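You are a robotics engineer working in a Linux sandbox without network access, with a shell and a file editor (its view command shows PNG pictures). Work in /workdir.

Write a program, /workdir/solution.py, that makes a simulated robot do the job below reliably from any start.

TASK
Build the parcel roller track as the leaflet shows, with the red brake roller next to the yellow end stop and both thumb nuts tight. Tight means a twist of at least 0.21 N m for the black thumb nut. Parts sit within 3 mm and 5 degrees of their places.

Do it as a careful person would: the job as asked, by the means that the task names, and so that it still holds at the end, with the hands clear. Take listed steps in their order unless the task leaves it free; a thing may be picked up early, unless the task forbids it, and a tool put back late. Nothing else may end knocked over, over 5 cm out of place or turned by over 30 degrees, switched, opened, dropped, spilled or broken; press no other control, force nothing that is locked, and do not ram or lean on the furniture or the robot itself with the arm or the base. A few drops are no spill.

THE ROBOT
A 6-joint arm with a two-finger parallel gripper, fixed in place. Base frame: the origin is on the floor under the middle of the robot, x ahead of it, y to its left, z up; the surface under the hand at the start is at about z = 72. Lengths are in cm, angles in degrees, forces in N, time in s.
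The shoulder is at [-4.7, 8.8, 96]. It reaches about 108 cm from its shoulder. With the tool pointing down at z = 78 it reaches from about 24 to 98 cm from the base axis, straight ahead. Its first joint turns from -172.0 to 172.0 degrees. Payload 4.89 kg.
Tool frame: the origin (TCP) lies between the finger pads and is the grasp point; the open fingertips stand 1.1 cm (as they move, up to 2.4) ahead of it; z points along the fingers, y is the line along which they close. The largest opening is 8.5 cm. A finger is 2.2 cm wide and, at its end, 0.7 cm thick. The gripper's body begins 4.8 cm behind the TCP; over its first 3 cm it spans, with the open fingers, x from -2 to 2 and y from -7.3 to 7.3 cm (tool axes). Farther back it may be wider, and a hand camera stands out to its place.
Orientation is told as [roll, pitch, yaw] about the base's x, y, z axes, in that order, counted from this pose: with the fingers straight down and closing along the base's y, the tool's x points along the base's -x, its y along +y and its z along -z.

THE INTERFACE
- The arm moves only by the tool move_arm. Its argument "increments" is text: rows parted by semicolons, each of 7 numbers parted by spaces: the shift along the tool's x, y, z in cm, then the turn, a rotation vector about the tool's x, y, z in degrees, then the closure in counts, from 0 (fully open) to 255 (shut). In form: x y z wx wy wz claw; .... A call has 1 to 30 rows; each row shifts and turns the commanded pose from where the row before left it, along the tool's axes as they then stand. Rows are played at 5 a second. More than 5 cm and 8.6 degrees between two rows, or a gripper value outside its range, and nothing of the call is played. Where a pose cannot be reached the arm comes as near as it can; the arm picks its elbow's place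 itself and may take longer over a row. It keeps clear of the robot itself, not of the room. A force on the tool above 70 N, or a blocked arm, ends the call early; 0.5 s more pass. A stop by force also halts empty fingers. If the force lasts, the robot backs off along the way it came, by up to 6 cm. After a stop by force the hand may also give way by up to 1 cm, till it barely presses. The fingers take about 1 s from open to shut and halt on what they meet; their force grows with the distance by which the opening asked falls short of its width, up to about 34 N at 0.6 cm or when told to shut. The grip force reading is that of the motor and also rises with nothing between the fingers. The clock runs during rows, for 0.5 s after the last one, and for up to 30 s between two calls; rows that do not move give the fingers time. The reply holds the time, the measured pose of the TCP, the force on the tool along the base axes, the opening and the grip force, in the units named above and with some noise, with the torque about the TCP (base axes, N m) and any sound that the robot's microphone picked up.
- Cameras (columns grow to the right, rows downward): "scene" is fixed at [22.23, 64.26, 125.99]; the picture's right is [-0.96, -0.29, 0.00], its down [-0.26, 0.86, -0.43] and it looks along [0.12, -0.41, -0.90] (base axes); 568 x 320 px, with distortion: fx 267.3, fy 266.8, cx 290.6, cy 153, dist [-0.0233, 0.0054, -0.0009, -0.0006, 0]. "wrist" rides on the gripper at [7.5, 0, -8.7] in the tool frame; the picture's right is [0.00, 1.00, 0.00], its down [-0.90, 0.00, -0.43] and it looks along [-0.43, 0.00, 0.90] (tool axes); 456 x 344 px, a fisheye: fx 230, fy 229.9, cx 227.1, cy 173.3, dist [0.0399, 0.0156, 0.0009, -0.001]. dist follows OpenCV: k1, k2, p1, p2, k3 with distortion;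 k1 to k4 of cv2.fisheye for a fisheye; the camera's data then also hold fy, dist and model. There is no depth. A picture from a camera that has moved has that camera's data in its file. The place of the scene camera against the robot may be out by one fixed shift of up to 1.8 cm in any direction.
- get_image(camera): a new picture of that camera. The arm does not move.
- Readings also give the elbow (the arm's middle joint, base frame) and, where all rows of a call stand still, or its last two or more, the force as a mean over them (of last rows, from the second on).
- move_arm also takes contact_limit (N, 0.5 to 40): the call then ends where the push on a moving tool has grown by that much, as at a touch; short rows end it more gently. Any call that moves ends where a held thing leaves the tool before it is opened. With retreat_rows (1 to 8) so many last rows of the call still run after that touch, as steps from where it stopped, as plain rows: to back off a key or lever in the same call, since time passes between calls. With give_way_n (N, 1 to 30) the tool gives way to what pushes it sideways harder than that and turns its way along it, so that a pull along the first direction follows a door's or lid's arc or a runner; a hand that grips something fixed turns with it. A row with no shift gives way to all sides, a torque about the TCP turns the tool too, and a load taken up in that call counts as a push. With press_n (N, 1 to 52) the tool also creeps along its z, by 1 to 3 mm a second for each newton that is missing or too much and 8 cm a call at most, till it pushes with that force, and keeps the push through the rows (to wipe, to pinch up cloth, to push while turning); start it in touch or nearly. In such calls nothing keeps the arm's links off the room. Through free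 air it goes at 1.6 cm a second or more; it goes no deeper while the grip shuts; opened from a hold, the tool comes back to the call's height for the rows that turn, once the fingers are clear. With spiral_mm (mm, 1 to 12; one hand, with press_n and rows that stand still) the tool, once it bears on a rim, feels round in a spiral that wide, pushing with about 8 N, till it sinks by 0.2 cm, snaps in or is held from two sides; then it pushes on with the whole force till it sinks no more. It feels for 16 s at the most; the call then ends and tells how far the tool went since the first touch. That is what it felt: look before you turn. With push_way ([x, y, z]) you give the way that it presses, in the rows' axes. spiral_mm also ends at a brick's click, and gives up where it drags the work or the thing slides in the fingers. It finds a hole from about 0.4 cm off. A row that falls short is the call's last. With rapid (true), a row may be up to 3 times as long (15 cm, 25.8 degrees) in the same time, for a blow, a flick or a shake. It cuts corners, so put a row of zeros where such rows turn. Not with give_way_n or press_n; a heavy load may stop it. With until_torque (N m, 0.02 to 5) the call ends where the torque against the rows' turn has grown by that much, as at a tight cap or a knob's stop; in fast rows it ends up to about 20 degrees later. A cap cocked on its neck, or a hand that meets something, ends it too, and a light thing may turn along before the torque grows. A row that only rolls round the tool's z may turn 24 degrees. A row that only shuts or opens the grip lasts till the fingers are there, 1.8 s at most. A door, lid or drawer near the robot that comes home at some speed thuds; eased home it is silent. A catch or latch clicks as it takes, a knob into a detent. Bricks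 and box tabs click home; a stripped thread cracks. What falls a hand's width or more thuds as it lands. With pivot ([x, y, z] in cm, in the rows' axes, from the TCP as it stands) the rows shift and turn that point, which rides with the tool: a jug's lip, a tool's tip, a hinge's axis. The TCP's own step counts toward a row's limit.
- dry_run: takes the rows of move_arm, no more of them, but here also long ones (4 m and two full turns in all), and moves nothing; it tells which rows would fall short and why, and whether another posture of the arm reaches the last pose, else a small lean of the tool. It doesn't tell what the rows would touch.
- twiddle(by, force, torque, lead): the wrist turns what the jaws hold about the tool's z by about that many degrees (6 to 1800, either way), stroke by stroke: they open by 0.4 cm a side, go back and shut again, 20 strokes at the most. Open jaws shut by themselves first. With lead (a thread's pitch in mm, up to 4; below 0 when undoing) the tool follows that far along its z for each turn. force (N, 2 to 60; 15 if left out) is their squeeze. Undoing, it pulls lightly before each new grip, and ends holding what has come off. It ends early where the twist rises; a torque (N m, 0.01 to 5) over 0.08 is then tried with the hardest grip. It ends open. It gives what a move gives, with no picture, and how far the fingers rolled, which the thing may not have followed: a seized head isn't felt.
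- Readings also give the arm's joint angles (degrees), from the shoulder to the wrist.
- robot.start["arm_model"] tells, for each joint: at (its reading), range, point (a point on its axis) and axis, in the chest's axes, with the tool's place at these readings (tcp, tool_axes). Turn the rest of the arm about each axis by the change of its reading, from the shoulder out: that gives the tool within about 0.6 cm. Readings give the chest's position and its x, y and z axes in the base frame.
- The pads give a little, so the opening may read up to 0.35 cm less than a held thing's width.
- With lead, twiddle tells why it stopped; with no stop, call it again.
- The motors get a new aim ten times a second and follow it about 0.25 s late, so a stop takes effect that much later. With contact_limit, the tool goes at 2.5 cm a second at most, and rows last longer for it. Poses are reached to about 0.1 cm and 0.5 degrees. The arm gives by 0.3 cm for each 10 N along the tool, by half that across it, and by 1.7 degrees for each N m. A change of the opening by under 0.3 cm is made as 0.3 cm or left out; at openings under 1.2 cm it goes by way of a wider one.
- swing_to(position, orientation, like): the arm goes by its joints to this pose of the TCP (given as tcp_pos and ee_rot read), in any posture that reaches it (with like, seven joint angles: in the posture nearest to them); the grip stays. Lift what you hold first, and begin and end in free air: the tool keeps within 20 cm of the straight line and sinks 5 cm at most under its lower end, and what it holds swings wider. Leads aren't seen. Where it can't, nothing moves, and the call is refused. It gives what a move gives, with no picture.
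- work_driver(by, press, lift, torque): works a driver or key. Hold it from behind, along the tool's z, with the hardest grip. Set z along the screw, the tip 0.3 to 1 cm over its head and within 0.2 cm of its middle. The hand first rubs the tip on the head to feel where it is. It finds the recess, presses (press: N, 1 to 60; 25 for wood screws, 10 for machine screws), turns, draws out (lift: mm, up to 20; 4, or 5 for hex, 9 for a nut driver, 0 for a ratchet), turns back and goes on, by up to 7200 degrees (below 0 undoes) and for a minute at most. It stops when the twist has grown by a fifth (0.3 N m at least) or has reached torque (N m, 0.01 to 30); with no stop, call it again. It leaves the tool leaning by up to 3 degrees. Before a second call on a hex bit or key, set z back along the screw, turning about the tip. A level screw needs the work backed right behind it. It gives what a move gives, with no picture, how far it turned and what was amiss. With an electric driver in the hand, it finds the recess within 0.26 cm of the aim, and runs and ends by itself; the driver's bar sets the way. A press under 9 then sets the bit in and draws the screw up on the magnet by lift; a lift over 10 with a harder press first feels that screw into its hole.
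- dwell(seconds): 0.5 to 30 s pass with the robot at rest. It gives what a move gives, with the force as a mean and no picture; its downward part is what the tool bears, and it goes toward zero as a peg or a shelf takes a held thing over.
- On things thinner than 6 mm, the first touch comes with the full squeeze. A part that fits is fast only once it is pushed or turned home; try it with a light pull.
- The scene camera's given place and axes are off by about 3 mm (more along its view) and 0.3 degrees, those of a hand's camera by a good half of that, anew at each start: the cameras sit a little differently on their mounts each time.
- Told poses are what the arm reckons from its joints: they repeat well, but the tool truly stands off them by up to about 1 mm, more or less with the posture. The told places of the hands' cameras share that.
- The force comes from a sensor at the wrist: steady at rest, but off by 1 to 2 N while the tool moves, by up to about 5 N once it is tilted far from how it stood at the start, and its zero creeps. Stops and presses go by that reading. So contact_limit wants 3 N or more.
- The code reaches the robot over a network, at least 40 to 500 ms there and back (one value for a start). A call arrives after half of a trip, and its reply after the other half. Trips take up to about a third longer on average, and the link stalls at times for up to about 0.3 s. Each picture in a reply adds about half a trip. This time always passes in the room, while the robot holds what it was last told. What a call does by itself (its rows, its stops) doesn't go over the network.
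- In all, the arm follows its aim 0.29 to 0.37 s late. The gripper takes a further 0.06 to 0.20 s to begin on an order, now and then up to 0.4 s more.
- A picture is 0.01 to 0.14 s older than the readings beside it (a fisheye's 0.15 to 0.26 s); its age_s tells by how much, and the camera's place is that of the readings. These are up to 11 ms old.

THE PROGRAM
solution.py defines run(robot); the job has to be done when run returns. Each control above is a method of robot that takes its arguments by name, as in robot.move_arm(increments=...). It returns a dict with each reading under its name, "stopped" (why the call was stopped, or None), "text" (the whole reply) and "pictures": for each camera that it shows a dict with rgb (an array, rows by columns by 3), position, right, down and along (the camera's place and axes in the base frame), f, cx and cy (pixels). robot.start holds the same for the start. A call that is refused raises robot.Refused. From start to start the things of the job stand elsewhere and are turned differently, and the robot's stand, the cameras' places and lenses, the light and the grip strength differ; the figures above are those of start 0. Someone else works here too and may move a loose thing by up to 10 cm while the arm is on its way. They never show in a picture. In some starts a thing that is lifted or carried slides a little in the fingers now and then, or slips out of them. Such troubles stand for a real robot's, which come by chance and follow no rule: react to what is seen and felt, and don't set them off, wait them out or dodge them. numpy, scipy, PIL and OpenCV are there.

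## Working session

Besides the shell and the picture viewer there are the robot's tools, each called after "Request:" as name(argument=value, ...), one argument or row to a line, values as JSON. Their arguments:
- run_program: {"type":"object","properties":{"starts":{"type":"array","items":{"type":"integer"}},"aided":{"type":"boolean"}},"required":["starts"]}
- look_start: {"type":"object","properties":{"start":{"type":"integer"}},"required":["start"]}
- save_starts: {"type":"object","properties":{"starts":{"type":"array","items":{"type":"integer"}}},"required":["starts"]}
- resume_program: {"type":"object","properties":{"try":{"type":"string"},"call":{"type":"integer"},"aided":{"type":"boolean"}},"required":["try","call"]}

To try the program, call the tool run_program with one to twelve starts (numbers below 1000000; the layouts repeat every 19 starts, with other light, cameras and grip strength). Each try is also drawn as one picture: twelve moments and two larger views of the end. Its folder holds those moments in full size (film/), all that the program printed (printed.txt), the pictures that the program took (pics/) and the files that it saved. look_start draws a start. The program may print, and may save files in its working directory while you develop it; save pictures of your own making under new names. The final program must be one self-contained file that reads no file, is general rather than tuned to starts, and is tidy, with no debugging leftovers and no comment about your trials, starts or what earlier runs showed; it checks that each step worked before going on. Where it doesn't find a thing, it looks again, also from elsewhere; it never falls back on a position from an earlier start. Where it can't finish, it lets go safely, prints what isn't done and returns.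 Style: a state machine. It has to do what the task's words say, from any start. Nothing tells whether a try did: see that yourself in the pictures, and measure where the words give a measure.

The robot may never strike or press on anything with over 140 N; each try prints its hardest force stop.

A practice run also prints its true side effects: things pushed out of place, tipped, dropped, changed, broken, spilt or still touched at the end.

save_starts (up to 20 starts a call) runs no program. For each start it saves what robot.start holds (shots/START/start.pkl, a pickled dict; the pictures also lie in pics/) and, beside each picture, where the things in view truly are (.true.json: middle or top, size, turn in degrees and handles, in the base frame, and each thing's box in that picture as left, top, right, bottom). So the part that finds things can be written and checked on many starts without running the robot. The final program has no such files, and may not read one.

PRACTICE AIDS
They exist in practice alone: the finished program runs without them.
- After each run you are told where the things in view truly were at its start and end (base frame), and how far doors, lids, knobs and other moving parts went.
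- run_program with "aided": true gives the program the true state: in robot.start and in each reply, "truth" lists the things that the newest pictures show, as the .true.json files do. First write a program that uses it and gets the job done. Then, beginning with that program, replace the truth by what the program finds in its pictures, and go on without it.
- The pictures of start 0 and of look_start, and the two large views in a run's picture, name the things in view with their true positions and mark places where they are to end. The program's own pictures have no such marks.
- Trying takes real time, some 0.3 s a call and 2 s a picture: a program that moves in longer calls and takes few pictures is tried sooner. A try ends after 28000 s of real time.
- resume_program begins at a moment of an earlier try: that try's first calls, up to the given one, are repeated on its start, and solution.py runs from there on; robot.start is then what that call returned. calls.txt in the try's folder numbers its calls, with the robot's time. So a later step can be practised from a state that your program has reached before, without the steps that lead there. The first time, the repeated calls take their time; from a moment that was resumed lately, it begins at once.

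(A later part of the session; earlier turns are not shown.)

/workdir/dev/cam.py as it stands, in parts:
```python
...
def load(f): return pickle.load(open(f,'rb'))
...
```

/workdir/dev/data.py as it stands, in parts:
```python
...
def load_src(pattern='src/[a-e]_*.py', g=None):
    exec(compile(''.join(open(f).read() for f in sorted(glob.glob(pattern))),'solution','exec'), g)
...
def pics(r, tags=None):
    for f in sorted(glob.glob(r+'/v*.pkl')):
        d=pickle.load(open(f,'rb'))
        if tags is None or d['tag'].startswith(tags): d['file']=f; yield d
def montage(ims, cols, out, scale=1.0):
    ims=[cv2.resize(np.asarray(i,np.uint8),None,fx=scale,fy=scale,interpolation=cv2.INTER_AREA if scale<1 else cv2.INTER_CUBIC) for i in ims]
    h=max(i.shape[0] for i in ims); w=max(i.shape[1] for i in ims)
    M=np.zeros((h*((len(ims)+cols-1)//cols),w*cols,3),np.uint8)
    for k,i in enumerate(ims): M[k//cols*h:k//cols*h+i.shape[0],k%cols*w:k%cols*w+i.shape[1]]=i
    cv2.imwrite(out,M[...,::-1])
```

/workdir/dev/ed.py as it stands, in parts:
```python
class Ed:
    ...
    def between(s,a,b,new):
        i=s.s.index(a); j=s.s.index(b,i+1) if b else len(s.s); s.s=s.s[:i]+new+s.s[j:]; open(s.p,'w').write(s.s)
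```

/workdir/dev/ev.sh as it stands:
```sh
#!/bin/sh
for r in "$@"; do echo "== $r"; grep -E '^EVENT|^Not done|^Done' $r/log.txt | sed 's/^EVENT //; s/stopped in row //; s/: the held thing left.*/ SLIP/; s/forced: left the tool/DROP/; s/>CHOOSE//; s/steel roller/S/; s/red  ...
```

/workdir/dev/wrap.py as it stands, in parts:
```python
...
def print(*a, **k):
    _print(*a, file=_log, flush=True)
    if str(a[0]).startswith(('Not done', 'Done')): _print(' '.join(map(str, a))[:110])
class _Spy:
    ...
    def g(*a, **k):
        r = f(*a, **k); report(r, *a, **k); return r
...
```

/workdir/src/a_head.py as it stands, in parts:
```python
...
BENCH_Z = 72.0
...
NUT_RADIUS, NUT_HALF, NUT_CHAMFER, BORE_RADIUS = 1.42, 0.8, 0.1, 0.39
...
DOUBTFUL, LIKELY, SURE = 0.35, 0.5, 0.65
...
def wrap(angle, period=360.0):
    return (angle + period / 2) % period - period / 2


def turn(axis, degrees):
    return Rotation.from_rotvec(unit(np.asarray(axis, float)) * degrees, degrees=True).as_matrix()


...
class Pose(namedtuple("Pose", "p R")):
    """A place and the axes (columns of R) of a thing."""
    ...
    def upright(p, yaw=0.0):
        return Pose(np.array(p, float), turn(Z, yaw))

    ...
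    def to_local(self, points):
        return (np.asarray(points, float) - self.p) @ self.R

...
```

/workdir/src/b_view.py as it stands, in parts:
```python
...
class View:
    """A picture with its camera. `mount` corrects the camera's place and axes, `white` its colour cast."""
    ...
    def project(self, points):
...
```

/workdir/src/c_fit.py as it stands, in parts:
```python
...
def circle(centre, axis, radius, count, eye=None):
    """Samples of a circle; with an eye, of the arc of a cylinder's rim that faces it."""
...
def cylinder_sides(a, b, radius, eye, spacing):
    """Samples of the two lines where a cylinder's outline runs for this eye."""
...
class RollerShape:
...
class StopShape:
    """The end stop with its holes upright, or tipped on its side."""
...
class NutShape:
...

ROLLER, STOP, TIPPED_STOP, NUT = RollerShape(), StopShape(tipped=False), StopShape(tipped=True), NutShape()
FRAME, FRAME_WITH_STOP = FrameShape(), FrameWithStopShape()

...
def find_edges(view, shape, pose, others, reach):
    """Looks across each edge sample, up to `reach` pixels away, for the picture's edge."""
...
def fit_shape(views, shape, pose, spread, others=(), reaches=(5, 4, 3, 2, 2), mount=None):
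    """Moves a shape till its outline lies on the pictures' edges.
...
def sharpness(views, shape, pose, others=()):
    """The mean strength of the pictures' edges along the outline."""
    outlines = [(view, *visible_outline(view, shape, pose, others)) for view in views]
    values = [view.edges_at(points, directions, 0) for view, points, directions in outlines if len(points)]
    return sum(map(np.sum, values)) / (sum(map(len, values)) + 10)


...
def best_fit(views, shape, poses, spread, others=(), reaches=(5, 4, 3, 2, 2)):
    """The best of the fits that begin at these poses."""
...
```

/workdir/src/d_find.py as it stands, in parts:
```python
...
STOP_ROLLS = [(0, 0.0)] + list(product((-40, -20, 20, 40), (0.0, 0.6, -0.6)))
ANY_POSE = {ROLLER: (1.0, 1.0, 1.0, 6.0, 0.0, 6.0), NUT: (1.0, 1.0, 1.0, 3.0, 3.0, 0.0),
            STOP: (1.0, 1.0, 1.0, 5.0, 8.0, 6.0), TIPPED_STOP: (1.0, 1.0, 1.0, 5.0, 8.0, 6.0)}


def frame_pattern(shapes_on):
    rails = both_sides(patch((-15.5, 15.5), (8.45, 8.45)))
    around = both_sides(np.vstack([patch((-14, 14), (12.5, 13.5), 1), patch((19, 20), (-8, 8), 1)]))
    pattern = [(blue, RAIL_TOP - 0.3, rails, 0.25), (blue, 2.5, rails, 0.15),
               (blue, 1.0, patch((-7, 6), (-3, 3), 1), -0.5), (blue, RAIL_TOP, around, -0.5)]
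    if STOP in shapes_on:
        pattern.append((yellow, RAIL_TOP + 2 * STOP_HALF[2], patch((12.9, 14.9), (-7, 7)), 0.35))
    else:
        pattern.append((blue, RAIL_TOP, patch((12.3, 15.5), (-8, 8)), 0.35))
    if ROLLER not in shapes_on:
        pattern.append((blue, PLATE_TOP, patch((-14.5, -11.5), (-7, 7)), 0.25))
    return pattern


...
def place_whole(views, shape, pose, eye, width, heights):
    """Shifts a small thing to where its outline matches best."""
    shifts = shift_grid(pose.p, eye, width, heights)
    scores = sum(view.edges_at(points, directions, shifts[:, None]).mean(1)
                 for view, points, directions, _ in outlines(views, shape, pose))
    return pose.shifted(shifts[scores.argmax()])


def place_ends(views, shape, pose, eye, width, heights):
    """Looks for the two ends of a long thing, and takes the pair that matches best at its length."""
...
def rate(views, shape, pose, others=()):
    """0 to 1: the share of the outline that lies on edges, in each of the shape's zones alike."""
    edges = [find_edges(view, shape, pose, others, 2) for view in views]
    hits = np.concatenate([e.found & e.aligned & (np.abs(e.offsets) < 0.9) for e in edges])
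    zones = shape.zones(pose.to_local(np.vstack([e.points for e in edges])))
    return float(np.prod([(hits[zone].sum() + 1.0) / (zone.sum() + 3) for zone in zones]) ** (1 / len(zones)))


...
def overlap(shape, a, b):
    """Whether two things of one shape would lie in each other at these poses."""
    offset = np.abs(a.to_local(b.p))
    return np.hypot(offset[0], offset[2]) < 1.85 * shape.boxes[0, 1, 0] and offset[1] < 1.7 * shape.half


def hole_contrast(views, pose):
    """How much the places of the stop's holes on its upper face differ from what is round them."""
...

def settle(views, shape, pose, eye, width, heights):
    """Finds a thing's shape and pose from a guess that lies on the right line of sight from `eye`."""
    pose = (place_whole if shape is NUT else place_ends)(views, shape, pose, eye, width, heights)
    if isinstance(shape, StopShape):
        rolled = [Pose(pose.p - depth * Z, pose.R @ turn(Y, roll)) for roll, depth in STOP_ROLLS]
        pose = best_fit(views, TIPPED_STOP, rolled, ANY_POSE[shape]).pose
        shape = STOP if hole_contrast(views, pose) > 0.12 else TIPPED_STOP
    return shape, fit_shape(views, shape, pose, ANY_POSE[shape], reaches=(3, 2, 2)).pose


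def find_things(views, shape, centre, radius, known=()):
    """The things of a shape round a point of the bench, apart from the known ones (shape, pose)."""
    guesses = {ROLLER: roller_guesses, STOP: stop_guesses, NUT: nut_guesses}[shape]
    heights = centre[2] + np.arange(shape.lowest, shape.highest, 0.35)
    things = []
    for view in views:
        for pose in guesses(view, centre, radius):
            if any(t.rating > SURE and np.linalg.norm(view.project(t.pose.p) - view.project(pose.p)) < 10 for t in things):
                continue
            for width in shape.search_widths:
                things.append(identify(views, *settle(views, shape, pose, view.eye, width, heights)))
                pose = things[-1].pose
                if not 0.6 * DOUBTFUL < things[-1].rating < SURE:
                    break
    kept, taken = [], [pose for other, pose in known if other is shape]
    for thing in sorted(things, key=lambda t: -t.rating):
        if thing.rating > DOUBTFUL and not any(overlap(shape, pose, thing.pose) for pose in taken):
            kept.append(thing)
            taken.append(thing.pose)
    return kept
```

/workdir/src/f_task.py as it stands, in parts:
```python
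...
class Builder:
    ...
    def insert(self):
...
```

```bash
cd /workdir && sed -i "s/| cut -c1-75 | tr/| sed 's\/^unconfirmed.*\/unconf\/' | uniq -c | sed 's\/^ *1 \/\/; s\/^ *\/\/' | cut -c1-75 | tr/" dev/ev.sh; grep -A42 'EVENT CARRY>CHOOSE end' runs/016_start109/log.txt | grep -v ' pic ' | cut -c1-200 | head -36; echo; grep -A42 'EVENT CARRY>CHOOSE red' runs/016_start112/log.txt | grep -v ' pic '| cut -c1-200 | tail -n +8 | head -24; python3 - <<'E'
import sys; sys.path.insert(0,'dev'); from data import *
ims=[]
for r,tag,idx in (('109','FIND_PART end',(3,5)),('112','FIND_PART red',(3,5)),('110','FIND_PART thumb',(33,)),('111','FIND_PART thumb',(41,))):
    ds=list(pics('runs/016_start'+r,(tag,))); ims+=[ds[i]['rgb'] for i in idx]
montage(ims,3,'tmp/m.png',1.0)
E
```

```text
EVENT CARRY>CHOOSE end stop forced: left the tool
STATE CHOOSE end stop (np.float64(13.9), np.float64(0.0), np.float64(6.4))
STATE FIND_PART end stop (np.float64(13.9), np.float64(0.0), np.float64(6.4))
   [173] move t=325.9 [52.59, 62.73, 87.05] [0.0, -0.1, 94.0] F[0.3, -0.7, -0.6] T[0.1, 0.04, -0.01] w3.76  
   [174] move t=327.8 [59.02, 64.23, 92.01] [0.0, 0.0, 94.5] F[0.48, -0.07, -0.46] T[0.02, 0.05, 0.02] w8.51  
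   [176] move t=330.1 [46.11, 63.18, 92.08] [0.0, -0.1, 94.5] F[1.04, -0.13, -0.87] T[0.03, 0.23, 0.03] w8.51  
  track 0.83 -1.00 [38.7  61.75 72.02] 4.37
  FOUND 
      TIPPED 0.95 [26.96  0.16  1.9 ] y2 t0 err[ 0.1 -0.   0. ]
  FOUND 
      thumb 0.86 [33.32  2.38  1.13] y-4 t1 err[ 0.1 -0.  -0. ] 
      thumb 0.85 [33.17 -6.37  1.14] y-4 t1 err[ 0.2  0.  -0. ] 
      thumb 0.36 [18.34 22.93  2.57] y-4 t0 err[-16.4  19.3   1.4]
  grasp (array([0. , 0. , 2.3]), array([-0.,  0., 96.]), 4.6)
   [178] move t=337.0 [65.48, 64.05, 87.05] [0.1, 0.7, 96.6] F[0.4, 0.0, -0.5] T[0.01, 0.05, 0.0] w4.65  
   [179] move t=340.7 [65.5, 64.02, 81.17] [0.0, 0.7, 96.5] F[0.38, 0.14, 0.26] T[-0.04, 0.02, 0.02] w4.65 {'contact_limit': 12} 
  close TIPPED 0.92 [26.94  0.16  1.94] y2 t1 err[ 0.1 -0.   0.1]
STATE PICK end stop (np.float64(13.9), np.float64(0.0), np.float64(6.4))
  grasp (array([-0. , -0. ,  2.3]), array([-1.,  0., 96.]), 4.6)
   [181] move t=342.9 [65.45, 64.01, 80.19] [-0.5, 0.1, 96.5] F[0.57, -0.32, -0.11] T[0.08, 0.07, 0.02] w4.65 {'contact_limit': 12} 
   [182] move t=345.6 [65.46, 63.92, 76.19] [-0.5, 0.1, 96.5] F[0.84, -0.09, 0.47] T[0.04, 0.13, 0.03] w4.65 {'contact_limit': 6} 
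   [183] move t=346.5 [65.46, 63.92, 76.2] [-0.5, 0.1, 96.5] F[0.8, -0.05, 0.54] T[0.03, 0.13, 0.02] w4.65  
   [184] move t=347.4 [65.46, 63.92, 76.19] [-0.5, 0.1, 96.5] F[0.85, -0.07, 0.49] T[0.02, 0.09, 0.03] w4.65  
   [185] move t=348.9 [65.46, 63.93, 80.21] [-0.5, 0.1, 96.5] F[0.94, -0.23, -0.67] T[-0.01, 0.12, 0.01] w4.65  
EVENT PICK>CHOOSE end stop 
STATE CHOOSE end stop (np.float64(13.9), np.float64(0.0), np.float64(6.4))
STATE FIND_PART end stop (np.float64(13.9), np.float64(0.0), np.float64(6.4))
   [186] move t=350.3 [65.45, 63.92, 86.97] [-0.5, 0.1, 96.5] F[0.2, 0.0, -0.9] T[0.01, 0.02, -0.01] w4.65  
   [187] move t=352.0 [69.07, 62.65, 91.91] [0.2, 0.2, 94.5] F[0.58, -0.27, -0.35] T[0.01, 0.1, 0.03] w8.51  
   [189] move t=354.3 [56.19, 61.65, 91.99] [0.2, 0.1, 94.5] F[0.67, -0.02, -0.27] T[0.01, 0.14, 0.01] w8.51  
  track 0.84 -1.00 [38.7  61.75 72.02] 4.37
  FOUND 
      TIPPED 0.80 [26.96  0.14  1.89] y2 t1 err[ 0.1 -0.   0. ]
  FOUND 
      thumb 0.87 [33.24  2.36  1.23] y-4 t0 err[ 0.1 -0.1  0. ] 
      thumb 0.84 [33.06 -6.39  1.27] y-4 t0 err[0.1 0.  0.1] 

  FOUND 
      red b 0.69 [-16.84   0.06   1.59] y-1 t0 err[-0.  0. -0.] 
      steel 0.41 [ 6.21 -0.87  2.48] y-4 t6 err[ 3.8 -0.6 -1.4]
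  grasp (array([-0.  , -0.  ,  2.01]), array([-30.,  -7.,  98.]), 3.9)
   [138] move t=283.6 [14.36, 49.42, 86.91] [-30.2, -7.1, 97.4] F[-1.5, 1.7, -0.4] T[-0.15, -0.23, -0.13] w3.89  
   [139] move t=287.9 [14.38, 49.4, 79.56] [-30.1, -7.1, 97.5] F[-1.42, 1.88, -0.36] T[-0.16, -0.17, -0.1] w3.89 {'contact_limit': 12} 
  close red b 0.76 [-16.83   0.06   1.64] y-1 t0 err[-0.  0.  0.]
STATE PICK red brake roller (7.6, 0.0, 3.8)
  grasp (array([-0.  , -0.  ,  2.01]), array([-30.,  -7.,  98.]), 3.9)
   [141] move t=290.8 [14.82, 49.55, 78.74] [-30.1, -7.1, 97.5] F[-1.61, 1.89, -0.47] T[-0.21, -0.25, -0.12] w3.89 {'contact_limit': 12} 
   [142] move t=293.2 [16.31, 50.11, 76.04] [-29.9, -7.1, 97.5] F[-1.0, 0.6, 0.7] T[-0.14, -0.16, -0.05] w3.89 {'contact_limit': 6} ["stopped in row 6: the force on the tool changed by as much as was 
   [143] move t=294.7 [16.19, 50.03, 76.23] [-30.1, -7.1, 97.5] F[-1.12, 1.38, -0.58] T[-0.13, -0.2, -0.11] w3.89  
   [144] move t=295.7 [16.19, 50.03, 76.23] [-30.1, -7.1, 97.5] F[-1.1, 1.4, -0.63] T[-0.1, -0.19, -0.11] w3.89  
   [145] move t=296.7 [16.19, 50.03, 76.23] [-30.1, -7.1, 97.5] F[-1.12, 1.43, -0.61] T[-0.15, -0.23, -0.14] w3.89  
   [146] move t=298.4 [14.23, 49.36, 79.72] [-30.1, -7.1, 97.5] F[-1.27, 1.35, -0.87] T[-0.1, -0.24, -0.11] w3.89  
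EVENT PICK>CHOOSE red brake roller 
STATE CHOOSE red brake roller (7.6, 0.0, 3.8)
STATE FIND_PART red brake roller (7.6, 0.0, 3.8)
   [147] move t=299.8 [14.27, 49.36, 86.94] [-30.1, -7.1, 97.5] F[-1.4, 1.3, -1.1] T[-0.08, -0.26, -0.1] w3.89  
   [148] move t=302.2 [11.19, 50.92, 92.01] [0.0, -0.1, 95.0] F[-0.33, -0.24, -0.77] T[0.07, 0.0, -0.01] w8.51  
   [150] move t=304.8 [24.17, 52.12, 91.9] [0.0, -0.1, 95.0] F[-0.03, 0.08, -0.55] T[0.0, -0.06, -0.01] w8.51  
  track 0.68 -1.00 [34.56 51.93 71.97] 4.95
  FOUND 
      red b 0.75 [-16.82   0.06   1.61] y-1 t0 err[-0.  0. -0.]
```

View /workdir/tmp/m.png

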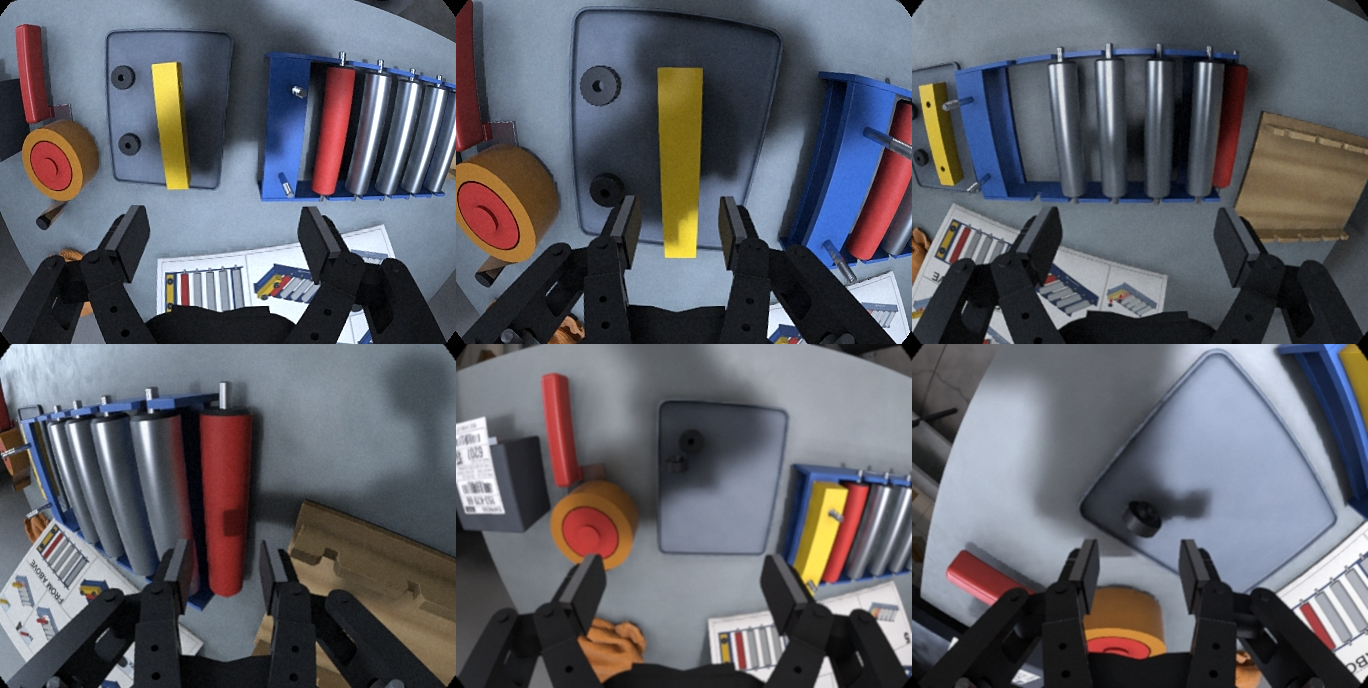

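```bash
cd /workdir && grep -B14 -m2 'EVENT PICK>CHOOSE thumb' runs/016_start111/log.txt | grep -v ' pic ' | cut -c1-190 | head -30; echo;  grep -B12 -m3 'EVENT PICK>CHOOSE thumb' runs/016_start110/log.txt | grep -E 'close|grasp|stopped|grip' | cut -c1-150; grep -E 'close (TIPPED|end)|TURN' runs/016_start11[01]/log.txt | cut -c1-120
```

```text
      thumb 0.75 [29.6   4.01  0.79] y1 t1 err[ 0.1  0.3 -0.4] 
      thumb 0.40 [16.82 14.55  2.64] y1 t1 err[-12.5  11.1   1.4]
  grasp (array([0.  , 0.  , 2.15]), array([  0., -20.,  49.]), 4.6)
   [232] move t=503.2 [71.63, 69.33, 87.0] [0.3, -20.4, 48.6] F[1.0, 0.2, -1.0] T[0.04, 0.09, -0.01] w4.64  
   [233] move t=507.8 [71.65, 69.26, 79.47] [0.3, -20.4, 48.8] F[0.81, 0.36, -0.51] T[-0.02, 0.11, 0.01] w4.64 {'contact_limit': 12} 
  close thumb 0.72 [29.54  3.7   1.24] y1 t2 err[0. 0. 0.]
STATE PICK thumb nut (13.9, -5.0, 8.6)
  grasp (array([-0.  , -0.  ,  2.15]), array([  1., -21.,  48.]), 4.6)
   [235] move t=510.6 [71.79, 69.15, 78.95] [0.9, -21.4, 48.5] F[0.91, 0.12, -0.49] T[0.04, 0.06, -0.01] w4.64 {'contact_limit': 12} 
   [236] move t=513.6 [72.74, 70.24, 75.21] [0.9, -21.4, 48.5] F[0.83, 0.42, -0.37] T[-0.04, 0.06, 0.02] w4.64 {'contact_limit': 6} 
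   [237] move t=514.8 [72.74, 70.24, 75.21] [0.9, -21.4, 48.5] F[0.77, 0.5, -0.35] T[-0.06, 0.08, 0.02] w4.64  
   [238] move t=516.0 [72.74, 70.24, 75.21] [0.9, -21.4, 48.5] F[0.79, 0.51, -0.33] T[-0.03, 0.07, 0.03] w4.64  
   [239] move t=517.8 [71.8, 69.09, 78.95] [0.9, -21.4, 48.5] F[0.84, 0.26, -0.9] T[-0.05, 0.17, 0.0] w4.64  
EVENT PICK>CHOOSE thumb nut 
--
      thumb 0.77 [29.57  3.7   1.18] y1 t1 err[ 0.1  0.  -0. ] 
      thumb 0.35 [16.69 14.65  2.62] y1 t0 err[-12.6  11.2   1.4]
  grasp (array([ 0.  , -0.  ,  2.15]), array([  1., -20.,  48.]), 4.6)
   [245] move t=530.6 [71.71, 69.06, 87.03] [0.7, -19.9, 48.3] F[0.3, 0.0, -1.3] T[0.05, -0.01, -0.01] w4.64  
   [246] move t=535.0 [71.75, 69.04, 79.87] [0.7, -19.9, 48.4] F[0.8, 0.2, -0.46] T[-0.01, 0.08, 0.0] w4.64 {'contact_limit': 12} 
  close thumb 0.70 [29.51  3.67  1.27] y1 t1 err[ 0.  -0.   0.1]
STATE PICK thumb nut (13.9, -5.0, 8.6)
  grasp (array([-0.  , -0.  ,  2.15]), array([  1., -21.,  48.]), 4.6)
   [248] move t=537.9 [71.82, 69.16, 79.08] [1.2, -20.7, 48.2] F[0.76, 0.34, -0.54] T[0.0, 0.05, -0.01] w4.64 {'contact_limit': 12} 
   [249] move t=540.9 [72.69, 70.33, 75.34] [1.2, -20.7, 48.2] F[0.75, 0.18, -0.48] T[-0.02, 0.08, 0.04] w4.64 {'contact_limit': 6} 
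   [250] move t=542.1 [72.69, 70.33, 75.34] [1.2, -20.7, 48.2] F[0.71, 0.14, -0.46] T[0.01, 0.06, 0.04] w4.64  
   [251] move t=543.3 [72.69, 70.33, 75.34] [1.2, -20.7, 48.2] F[0.71, 0.13, -0.47] T[-0.04, 0.02, 0.01] w4.64  
   [252] move t=545.0 [71.79, 69.19, 79.08] [1.2, -20.7, 48.2] F[0.73, 0.13, -0.6] T[0.0, 0.07, -0.01] w4.64  
EVENT PICK>CHOOSE thumb nut 

  close thumb 0.78 [30.05 -8.84  1.15] y-1 t2 err[-0.1  0.  -0.1]
  grasp (array([-0.  , -0.  ,  1.75]), array([ 1.,  0., 37.]), 4.6)
   [273] move t=520.3 [65.86, 45.84, 76.41] [1.1, 0.5, 37.3] F[0.0, 0.4, 0.5] T[-0.06, -0.01, -0.02] w4.63 {'contact_limit': 6} ["stopped in row 5: th
  close thumb 0.74 [28.06 -7.99  1.29] y-1 t2 err[-0.1 -0.   0.1]
  grasp (array([-0.  ,  0.  ,  1.75]), array([ 0., -1., 39.]), 4.6)
   [287] move t=543.6 [63.79, 46.52, 76.16] [0.4, -1.4, 38.6] F[0.0, -0.3, 0.6] T[0.03, 0.0, -0.01] w4.63 {'contact_limit': 6} ["stopped in row 5: the
  close thumb 0.67 [30.61 -9.24  1.19] y-1 t2 err[-0.  0. -0.]
  grasp (array([-0.  , -0.  ,  1.75]), array([ 0., -2., 87.]), 4.6)
   [301] move t=569.0 [66.4, 45.39, 76.13] [0.2, -2.0, 86.8] F[0.1, -0.2, 1.2] T[-0.02, 0.02, 0.0] w4.63 {'contact_limit': 6} ["stopped in row 6: the 
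runs/016_start110/log.txt:  close end s 0.94 [22.26 -4.62  1.89] y-1 t1 err[-0.  -0.   0.1]
runs/016_start110/log.txt:  close end s 0.94 [22.2  -0.92  2.1 ] y-1 t2 err[-0.  -0.1 -0. ]
runs/016_start110/log.txt:  close end s 0.94 [22.22 -0.91  2.14] y-1 t2 err[-0. -0.  0.]
runs/016_start110/log.txt:  close end s 0.94 [22.43 -1.17  2.13] y0 t2 err[-0.1 -0.   0. ]
runs/016_start111/log.txt:  close end s 0.94 [22.91 -0.83  1.82] y5 t1 err[0. 0. 0.]
runs/016_start111/log.txt:  close end s 0.94 [23.49 -0.77  1.82] y5 t1 err[-0. -0.  0.]
runs/016_start111/log.txt:  close end s 0.94 [23.16 -0.7   1.82] y4 t2 err[0.1 0.  0. ]
runs/016_start111/log.txt:  close end s 0.94 [23.98 -0.7   1.8 ] y4 t1 err[0.1 0.  0. ]
```

```bash
cd /workdir && python3 - <<'E'
import sys; sys.path.insert(0,'dev'); from ed import Ed
e=Ed('src/c_fit.py')
e.between('ROLLER, STOP, TIPPED_STOP, NUT =','FRAME, FRAME_WITH_STOP','''class TippedNutShape(NutShape):
    """A thumb nut that stands on its rim, with its bore along x."""
    top = np.array([[x, y, 1.3] for x in (-0.4, 0.4) for y in (-0.5, 0, 0.5)])
    boxes = NutShape.boxes[..., ::-1]

    @staticmethod
    def outline(eye):
        eye, rim = eye[::-1], (NUT_HALF - NUT_CHAMFER) * Z
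        edges = [cylinder_sides(-rim, rim, NUT_RADIUS, eye, 0.2)]
        if abs(eye[2]) > 0.2 * np.linalg.norm(eye):
            edges.append(NutShape.outline(eye))
        else:
            edges += [circle(side * NUT_HALF * Z, Z, NUT_RADIUS - NUT_CHAMFER, 32, eye) for side in (-1, 1)]
        return np.vstack(edges)[:, [2, 1, 0, 5, 4, 3]]

    @staticmethod
    def zones(points):
        return points[:, 0] < -0.65, points[:, 0] > 0.65, np.abs(points[:, 0]) <= 0.65


ROLLER, NUT, TIPPED_NUT = RollerShape(), NutShape(), TippedNutShape()
STOP, TIPPED_STOP = StopShape(tipped=False), StopShape(tipped=True)
''')
e=Ed('src/d_find.py')
e.between('ANY_POSE =','\n\n\ndef frame_pattern','''ANY_POSE = {ROLLER: (1.0, 1.0, 1.0, 6.0, 0.0, 6.0),
            STOP: (1.0, 1.0, 1.0, 5.0, 8.0, 6.0), TIPPED_STOP: (1.0, 1.0, 1.0, 5.0, 8.0, 6.0),
            NUT: (1.0, 1.0, 1.0, 3.0, 3.0, 0.0), TIPPED_NUT: (1.0, 1.0, 1.0, 0.0, 3.0, 10.0)}''')
e.between('def settle(','def find_things','''def settle(views, shape, pose, eye, width, heights):
    """Finds a thing's shape and pose from a guess that lies on the right line of sight from `eye`."""
    def trimmed(shape, pose):
        return shape, fit_shape(views, shape, pose, ANY_POSE[shape], reaches=(3, 2, 2)).pose

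    if shape is ROLLER:
        return trimmed(ROLLER, place_ends(views, ROLLER, pose, eye, width, heights))
    if isinstance(shape, StopShape):
        pose = place_ends(views, shape, pose, eye, width, heights)
        rolled = [Pose(pose.p - depth * Z, pose.R @ turn(Y, roll)) for roll, depth in STOP_ROLLS]
        pose = best_fit(views, TIPPED_STOP, rolled, ANY_POSE[shape]).pose
        return trimmed(STOP if hole_contrast(views, pose) > 0.12 else TIPPED_STOP, pose)
    lies = [trimmed(NUT, place_whole(views, NUT, Pose.upright(pose.p), eye, width, heights))]
    low = heights[np.abs(heights - BENCH_Z - NUT_RADIUS - 0.2) < 0.65]
    if len(low) and rate(views, *lies[0]) < SURE:
        on_rim = [place_whole(views, TIPPED_NUT, Pose.upright(pose.p, yaw), eye, width, low) for yaw in range(0, 180, 15)]
        lies.append(trimmed(TIPPED_NUT, max(on_rim, key=lambda pose: sharpness(views, TIPPED_NUT, pose))))
    return max(lies, key=lambda lie: sharpness(views, *lie))


''')
e.rep("np.hypot(offset[0], offset[2]) < 1.85 * shape.boxes[0, 1, 0]","np.hypot(offset[0], offset[2]) < 1.85 * shape.boxes[0, 1, ::2].max()")
E
cat > tmp/n1.py <<'E'
import sys; sys.path.insert(0,'dev'); from data import *
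load_src(g=globals()); exec(os.environ.get('SET',''))
part=int(sys.argv[1]); r=['runs/016_start110','runs/016_start111'][part]
ds=list(pics(r,('FIND_PART thumb',))); n=0; i=0; tt=0
while i<len(ds)-1 and n<14:
    pair=ds[i:i+2]
    if min(d['reading']['width'] for d in pair)<8: i+=1; continue
    i+=2
    TT=list({tuple(t['centre']):t for d in pair for t in d['truth'] if t['name'].endswith('nut')}.values())
    F=Pose(*pair[0]['frame'])
    views=[View(d,d['reading']['width'],d['mount'],d['white']) for d in pair]
    c=np.mean([d['reading']['tcp_pos'] for d in pair],0); c[2]=F.p[2]
    if not any(t['tilt']>45 and np.linalg.norm(t['centre']-c)<18 for t in TT): continue
    n+=1; t0=time.time(); g=find_things(views,NUT,c,20); tt+=time.time()-t0; out=[]
    for t in TT:
        if np.linalg.norm(t['centre']-c)>18: continue
        dd=[np.linalg.norm(p.pose.p-t['centre']) for p in g]+[9]; k=int(np.argmin(dd))
        out.append('%s:'%('T' if t['tilt']>45 else 'F')+('%s%.2f(%.1f) y%.0f'%('T' if g[k].shape is TIPPED_NUT else 'F',g[k].rating,dd[k],wrap(g[k].pose.yaw,180)) if dd[k]<2 else 'MISS'))
    fs=[p for p in g if min([np.linalg.norm(p.pose.p-t['centre']) for t in TT]+[9])>2]
    print(pair[0]['file'][-8:],' '.join(out),'|',*['%s%.2f%s'%('T' if p.shape is TIPPED_NUT else 'F',p.rating,F.to_local(p.pose.p).round(0).astype(int)) for p in fs[:3]])
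print(tt/n)
E
(OMP_NUM_THREADS=1 python3 tmp/n1.py 0 > tmp/o0 & OMP_NUM_THREADS=1 python3 tmp/n1.py 1 > tmp/o1; wait); cat tmp/o0 tmp/o1
```

```text
v322.pkl T:T0.41(0.1) y87 F:F0.70(0.2) y-0 | T0.36[ 8 -9  3]
v336.pkl T:T0.46(0.7) y88 F:F0.70(0.2) y-0 | T0.55[ 44 -26   1] T0.42[ 39 -26   1] T0.42[ 12 -26   1]
v343.pkl T:T0.40(1.2) y89 F:F0.74(0.8) y-0 |
v359.pkl T:T0.48(0.5) y87 F:F0.82(0.1) y0 | T0.46[ 45 -26   1] F0.40[ 19 -23   9] T0.39[ 12 -26   1]
v373.pkl T:T0.48(0.7) y85 F:F0.79(0.2) y0 | T0.52[ 44 -26   1] F0.50[ 20 -23  10]
v388.pkl T:T0.46(0.6) y-82 F:F0.72(0.1) y0 |
v423.pkl T:T0.52(0.4) y-90 F:F0.59(0.2) y0 | T0.42[23 23  2]
v427.pkl T:T0.55(0.1) y89 | T0.42[48 12  3] T0.41[ 56 -15   1] T0.38[60 -8  2]
v447.pkl T:T0.43(0.6) y-90 | T0.66[11 21  3] T0.62[15 23  1]
v459.pkl T:T0.55(0.1) y-88 F:F0.65(0.2) y0 |
v463.pkl T:T0.55(0.1) y87 | F0.42[61 -9  1] F0.36[54 -9 10] F0.35[ 55 -12   6]
v528.pkl T:T0.46(0.3) y-89 F:F0.56(0.3) y0 | T0.57[16 25  2]
v532.pkl T:T0.48(0.1) y89 | T0.47[48 11  3] T0.41[60 -8  2] T0.37[ 56 -13   2]
v548.pkl T:T0.46(0.7) y89 | T0.46[40 -7  3]
3.8172031470707486
v345.pkl F:F0.76(0.2) y-0 T:T0.46(0.4) y5 | T0.45[ 3 -6  2] T0.43[10 -6  2] T0.40[ 0 -6  1]
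v359.pkl F:F0.82(0.1) y-0 T:T0.49(0.4) y6 | T0.38[ 2 -9  1] T0.36[ 13 -27   1]
v373.pkl F:F0.80(0.0) y-0 T:T0.40(0.2) y-1 | T0.38[ 3 -9  2] T0.36[ 13 -27   1]
v388.pkl F:F0.83(0.1) y0 T:T0.52(0.7) y8 | T0.35[ 5 -9  2]
v425.pkl F:F0.63(0.1) y-0 T:F0.43(0.6) y0 | T0.39[33 -9  1]
v433.pkl F:F0.59(0.1) y0 T:T0.52(0.3) y-2 | F0.38[ 14 -29   2]
v445.pkl F:F0.66(0.1) y0 T:T0.52(0.4) y11 | T0.48[18 17  3] T0.41[ 3 -7  1] T0.40[-1 -7  2]
v449.pkl F:F0.58(0.2) y0 T:T0.49(0.3) y17 | T0.58[10  6  1]
v457.pkl F:F0.43(0.2) y0 T:T0.55(0.2) y8 | T0.49[ 42 -23   1] T0.44[ 45 -23   1]
v461.pkl T:T0.51(0.1) y14 | T0.41[ 47 -24   2]
v509.pkl F:F0.61(0.1) y0 T:F0.37(0.7) y0 | T0.45[33 -9  1] T0.38[ 2 -8  0]
v517.pkl F:F0.57(0.0) y0 T:T0.52(0.3) y-1 |
v532.pkl F:F0.59(0.3) y0 T:T0.57(0.3) y15 | T0.51[17 17  3] T0.45[19 20  1] T0.43[ 1 -6  2]
v536.pkl F:F0.61(0.0) y0 T:F0.42(0.8) y0 | T0.49[10  5  2] T0.37[29 19  1] F0.35[-1 -7  5]
4.358420831816537
```

```bash
cd /workdir && cat > tmp/n2.py <<'E'
import sys; sys.path.insert(0,'dev'); from data import *
load_src(g=globals())
ims=[]
for r,ks,yaw in (('110',(322,324,343,427,430,461),88),('111',(345,347,425,428,459,464),8)):
  ds=[d for d in pics('runs/016_start'+r,('FIND_PART thumb',)) if any(t['name'].endswith('nut') and t['tilt']>45 for t in d['truth'])]
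  dist=lambda d: np.linalg.norm([t for t in d['truth'] if t['name'].endswith('nut') and t['tilt']>45][0]['centre']-np.array(d['position']))
  ds=[d for d in ds if dist(d)<36]; ds.sort(key=dist)
  for d in [ds[int(k)] for k in np.linspace(0,len(ds)-1,6)]:
    v=View(d,d['reading']['width'],d['mount'],d['white'])
    t=[t for t in d['truth'] if t['name'].endswith('nut') and t['tilt']>45][0]
    pose=best_fit([v],TIPPED_NUT,[Pose.upright(t['centre'],yaw+a) for a in (-15,0,15)],(.1,.1,.03,0,0,10)).pose
    print(d['file'][-8:],round(dist(d)),t['centre'],t['yaw'],t['tilt'],t['size'],pose.p.round(2),round(pose.yaw),'%.2f %.2f'%(rate([v],TIPPED_NUT,pose),sharpness([v],TIPPED_NUT,pose)))
    e=find_edges(v,TIPPED_NUT,pose,(),2)
    im=cv2.resize(d['rgb'],None,fx=4,fy=4,interpolation=cv2.INTER_CUBIC)
    for p,f,a,o in zip(v.project(e.points),e.found,e.aligned,e.offsets):
        cv2.circle(im,tuple(int(x) for x in (p+0.5)*4),1,(0,255,0) if f and a and abs(o)<.9 else (255,0,0),-1)
    c=(v.project(pose.p)*4).astype(int)
    ims.append(im[max(c[1]-125,0):c[1]+125,max(c[0]-125,0):c[0]+125])
montage(ims,6,'tmp/m.png',1)
E
python3 tmp/n2.py
```

```text
v348.pkl 16 [66.9, 45.8, 73.8] 0.0 90 [2.9, 2.9, 1.6] [66.83 45.9  73.8 ] 92 0.32 0.10
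v690.pkl 27 [67.0, 46.1, 73.9] -1.0 90 [2.9, 2.9, 1.6] [66.97 46.11 73.9 ] 93 0.42 0.13
v429.pkl 29 [67.0, 46.1, 73.9] -1.0 90 [2.9, 2.9, 1.6] [66.97 46.08 73.9 ] 89 0.65 0.29
v696.pkl 30 [67.0, 46.1, 73.9] -1.0 90 [2.9, 2.9, 1.6] [66.97 46.15 73.9 ] 97 0.41 0.30
v540.pkl 32 [67.0, 46.1, 73.9] -1.0 90 [2.9, 2.9, 1.6] [66.93 46.18 73.9 ] 91 0.45 0.20
v727.pkl 36 [67.0, 46.1, 73.9] -1.0 90 [2.9, 2.9, 1.6] [67.  46.1 73.9] 73 0.33 0.00
v378.pkl 15 [74.6, 60.8, 73.8] -79.0 90 [2.9, 2.9, 1.6] [74.58 60.84 73.8 ] 14 0.40 0.20
v451.pkl 28 [74.6, 60.8, 73.8] -79.0 90 [2.9, 2.9, 1.6] [74.61 60.8  73.8 ] 2 0.25 0.16
v517.pkl 30 [74.6, 60.8, 73.8] -79.0 90 [2.9, 2.9, 1.6] [74.63 60.81 73.8 ] 8 0.52 0.32
v521.pkl 33 [74.6, 60.8, 73.8] -79.0 90 [2.9, 2.9, 1.6] [74.65 60.83 73.8 ] 19 0.62 0.32
v553.pkl 35 [74.6, 60.8, 73.8] -79.0 90 [2.9, 2.9, 1.6] [74.6  60.77 73.8 ] -2 0.37 0.28
v347.pkl 36 [74.5, 60.8, 73.8] -81.0 90 [2.9, 2.9, 1.6] [74.62 60.86 73.81] 5 0.46 0.26
```

View /workdir/tmp/m.png

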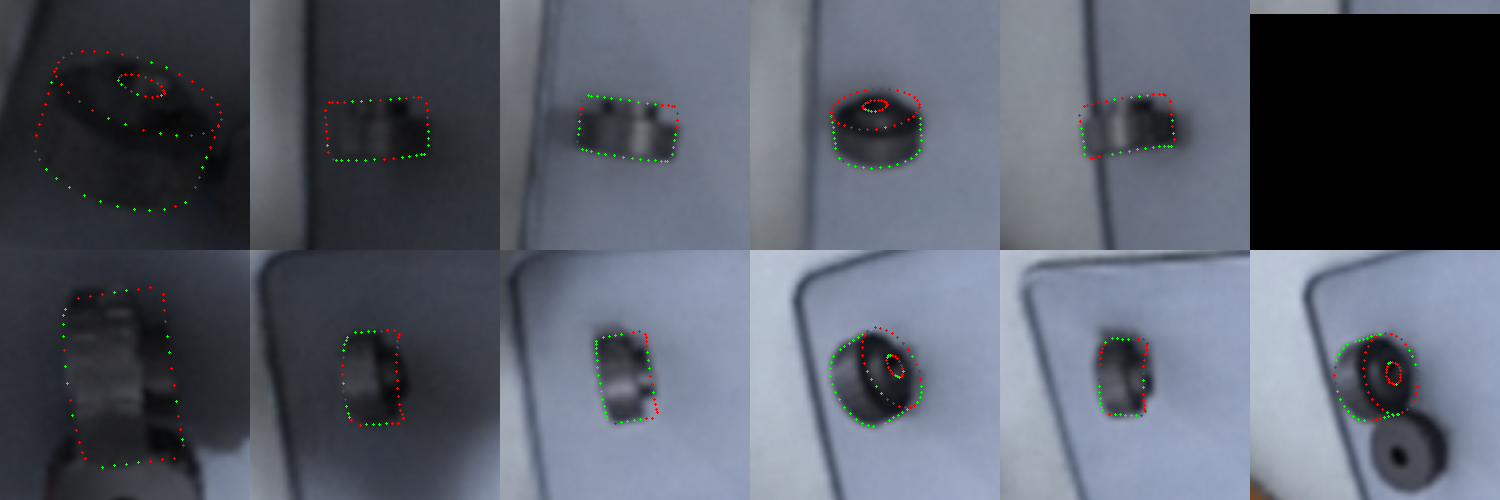

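```bash
cd /workdir && python3 - <<'E'
import sys; sys.path.insert(0,'dev'); from data import *
s=pickle.load(open(glob.glob('shots/*/start.pkl')[0],'rb')); print(s['arm_model']['range'], s['arm_model']['point'], s['arm_model']['tcp'])
for r in sorted(glob.glob('runs/010*'))+['runs/016_start110','runs/016_start111']:
    seen={}
    for d in pics(r):
        for t in d.get('truth') or []:
            if t['name'].endswith('nut'): seen.setdefault((tuple(np.round(t['centre'])),t['tilt']),(t['centre'][2],d['file'][-7:-4]))
    print(r[-8:],[(k[1],v) for k,v in seen.items() if v[0]<76 and (k[1]>3)])
E
python3 - <<'E'
import cv2,glob
print(glob.glob('/workdir/tmp/*leaf*'))
E
```

```text
[[-170.0, 170.0], [-95.0, 112.0], [0.0, 0.0], [2.0, 164.0], [-66.0, 273.0], [-170.0, 170.0], [-175.0, 175.0]] [[6.0, 0.0, 0.0], [-7.15, 4.18, 0.0], [-7.15, 4.18, 0.0], [5.49, 0.7, 42.5], [16.94, 36.74, 32.16], [4.83, 40.58, 32.16], [7.87, 50.13, 22.18]] [7.87, 50.16, 7.97]
_start19 []
_start20 [(180, (72.8, '093'))]
_start21 []
_start22 []
_start23 [(62, (73.9, '122')), (180, (73.2, '134'))]
_start24 []
_start26 []
_start28 []
_start29 []
_start31 [(180, (73.2, '086'))]
start110 [(37, (73.5, '266')), (90, (73.8, '317'))]
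start111 [(90, (73.8, '345')), (90, (73.8, '373'))]
[]
```

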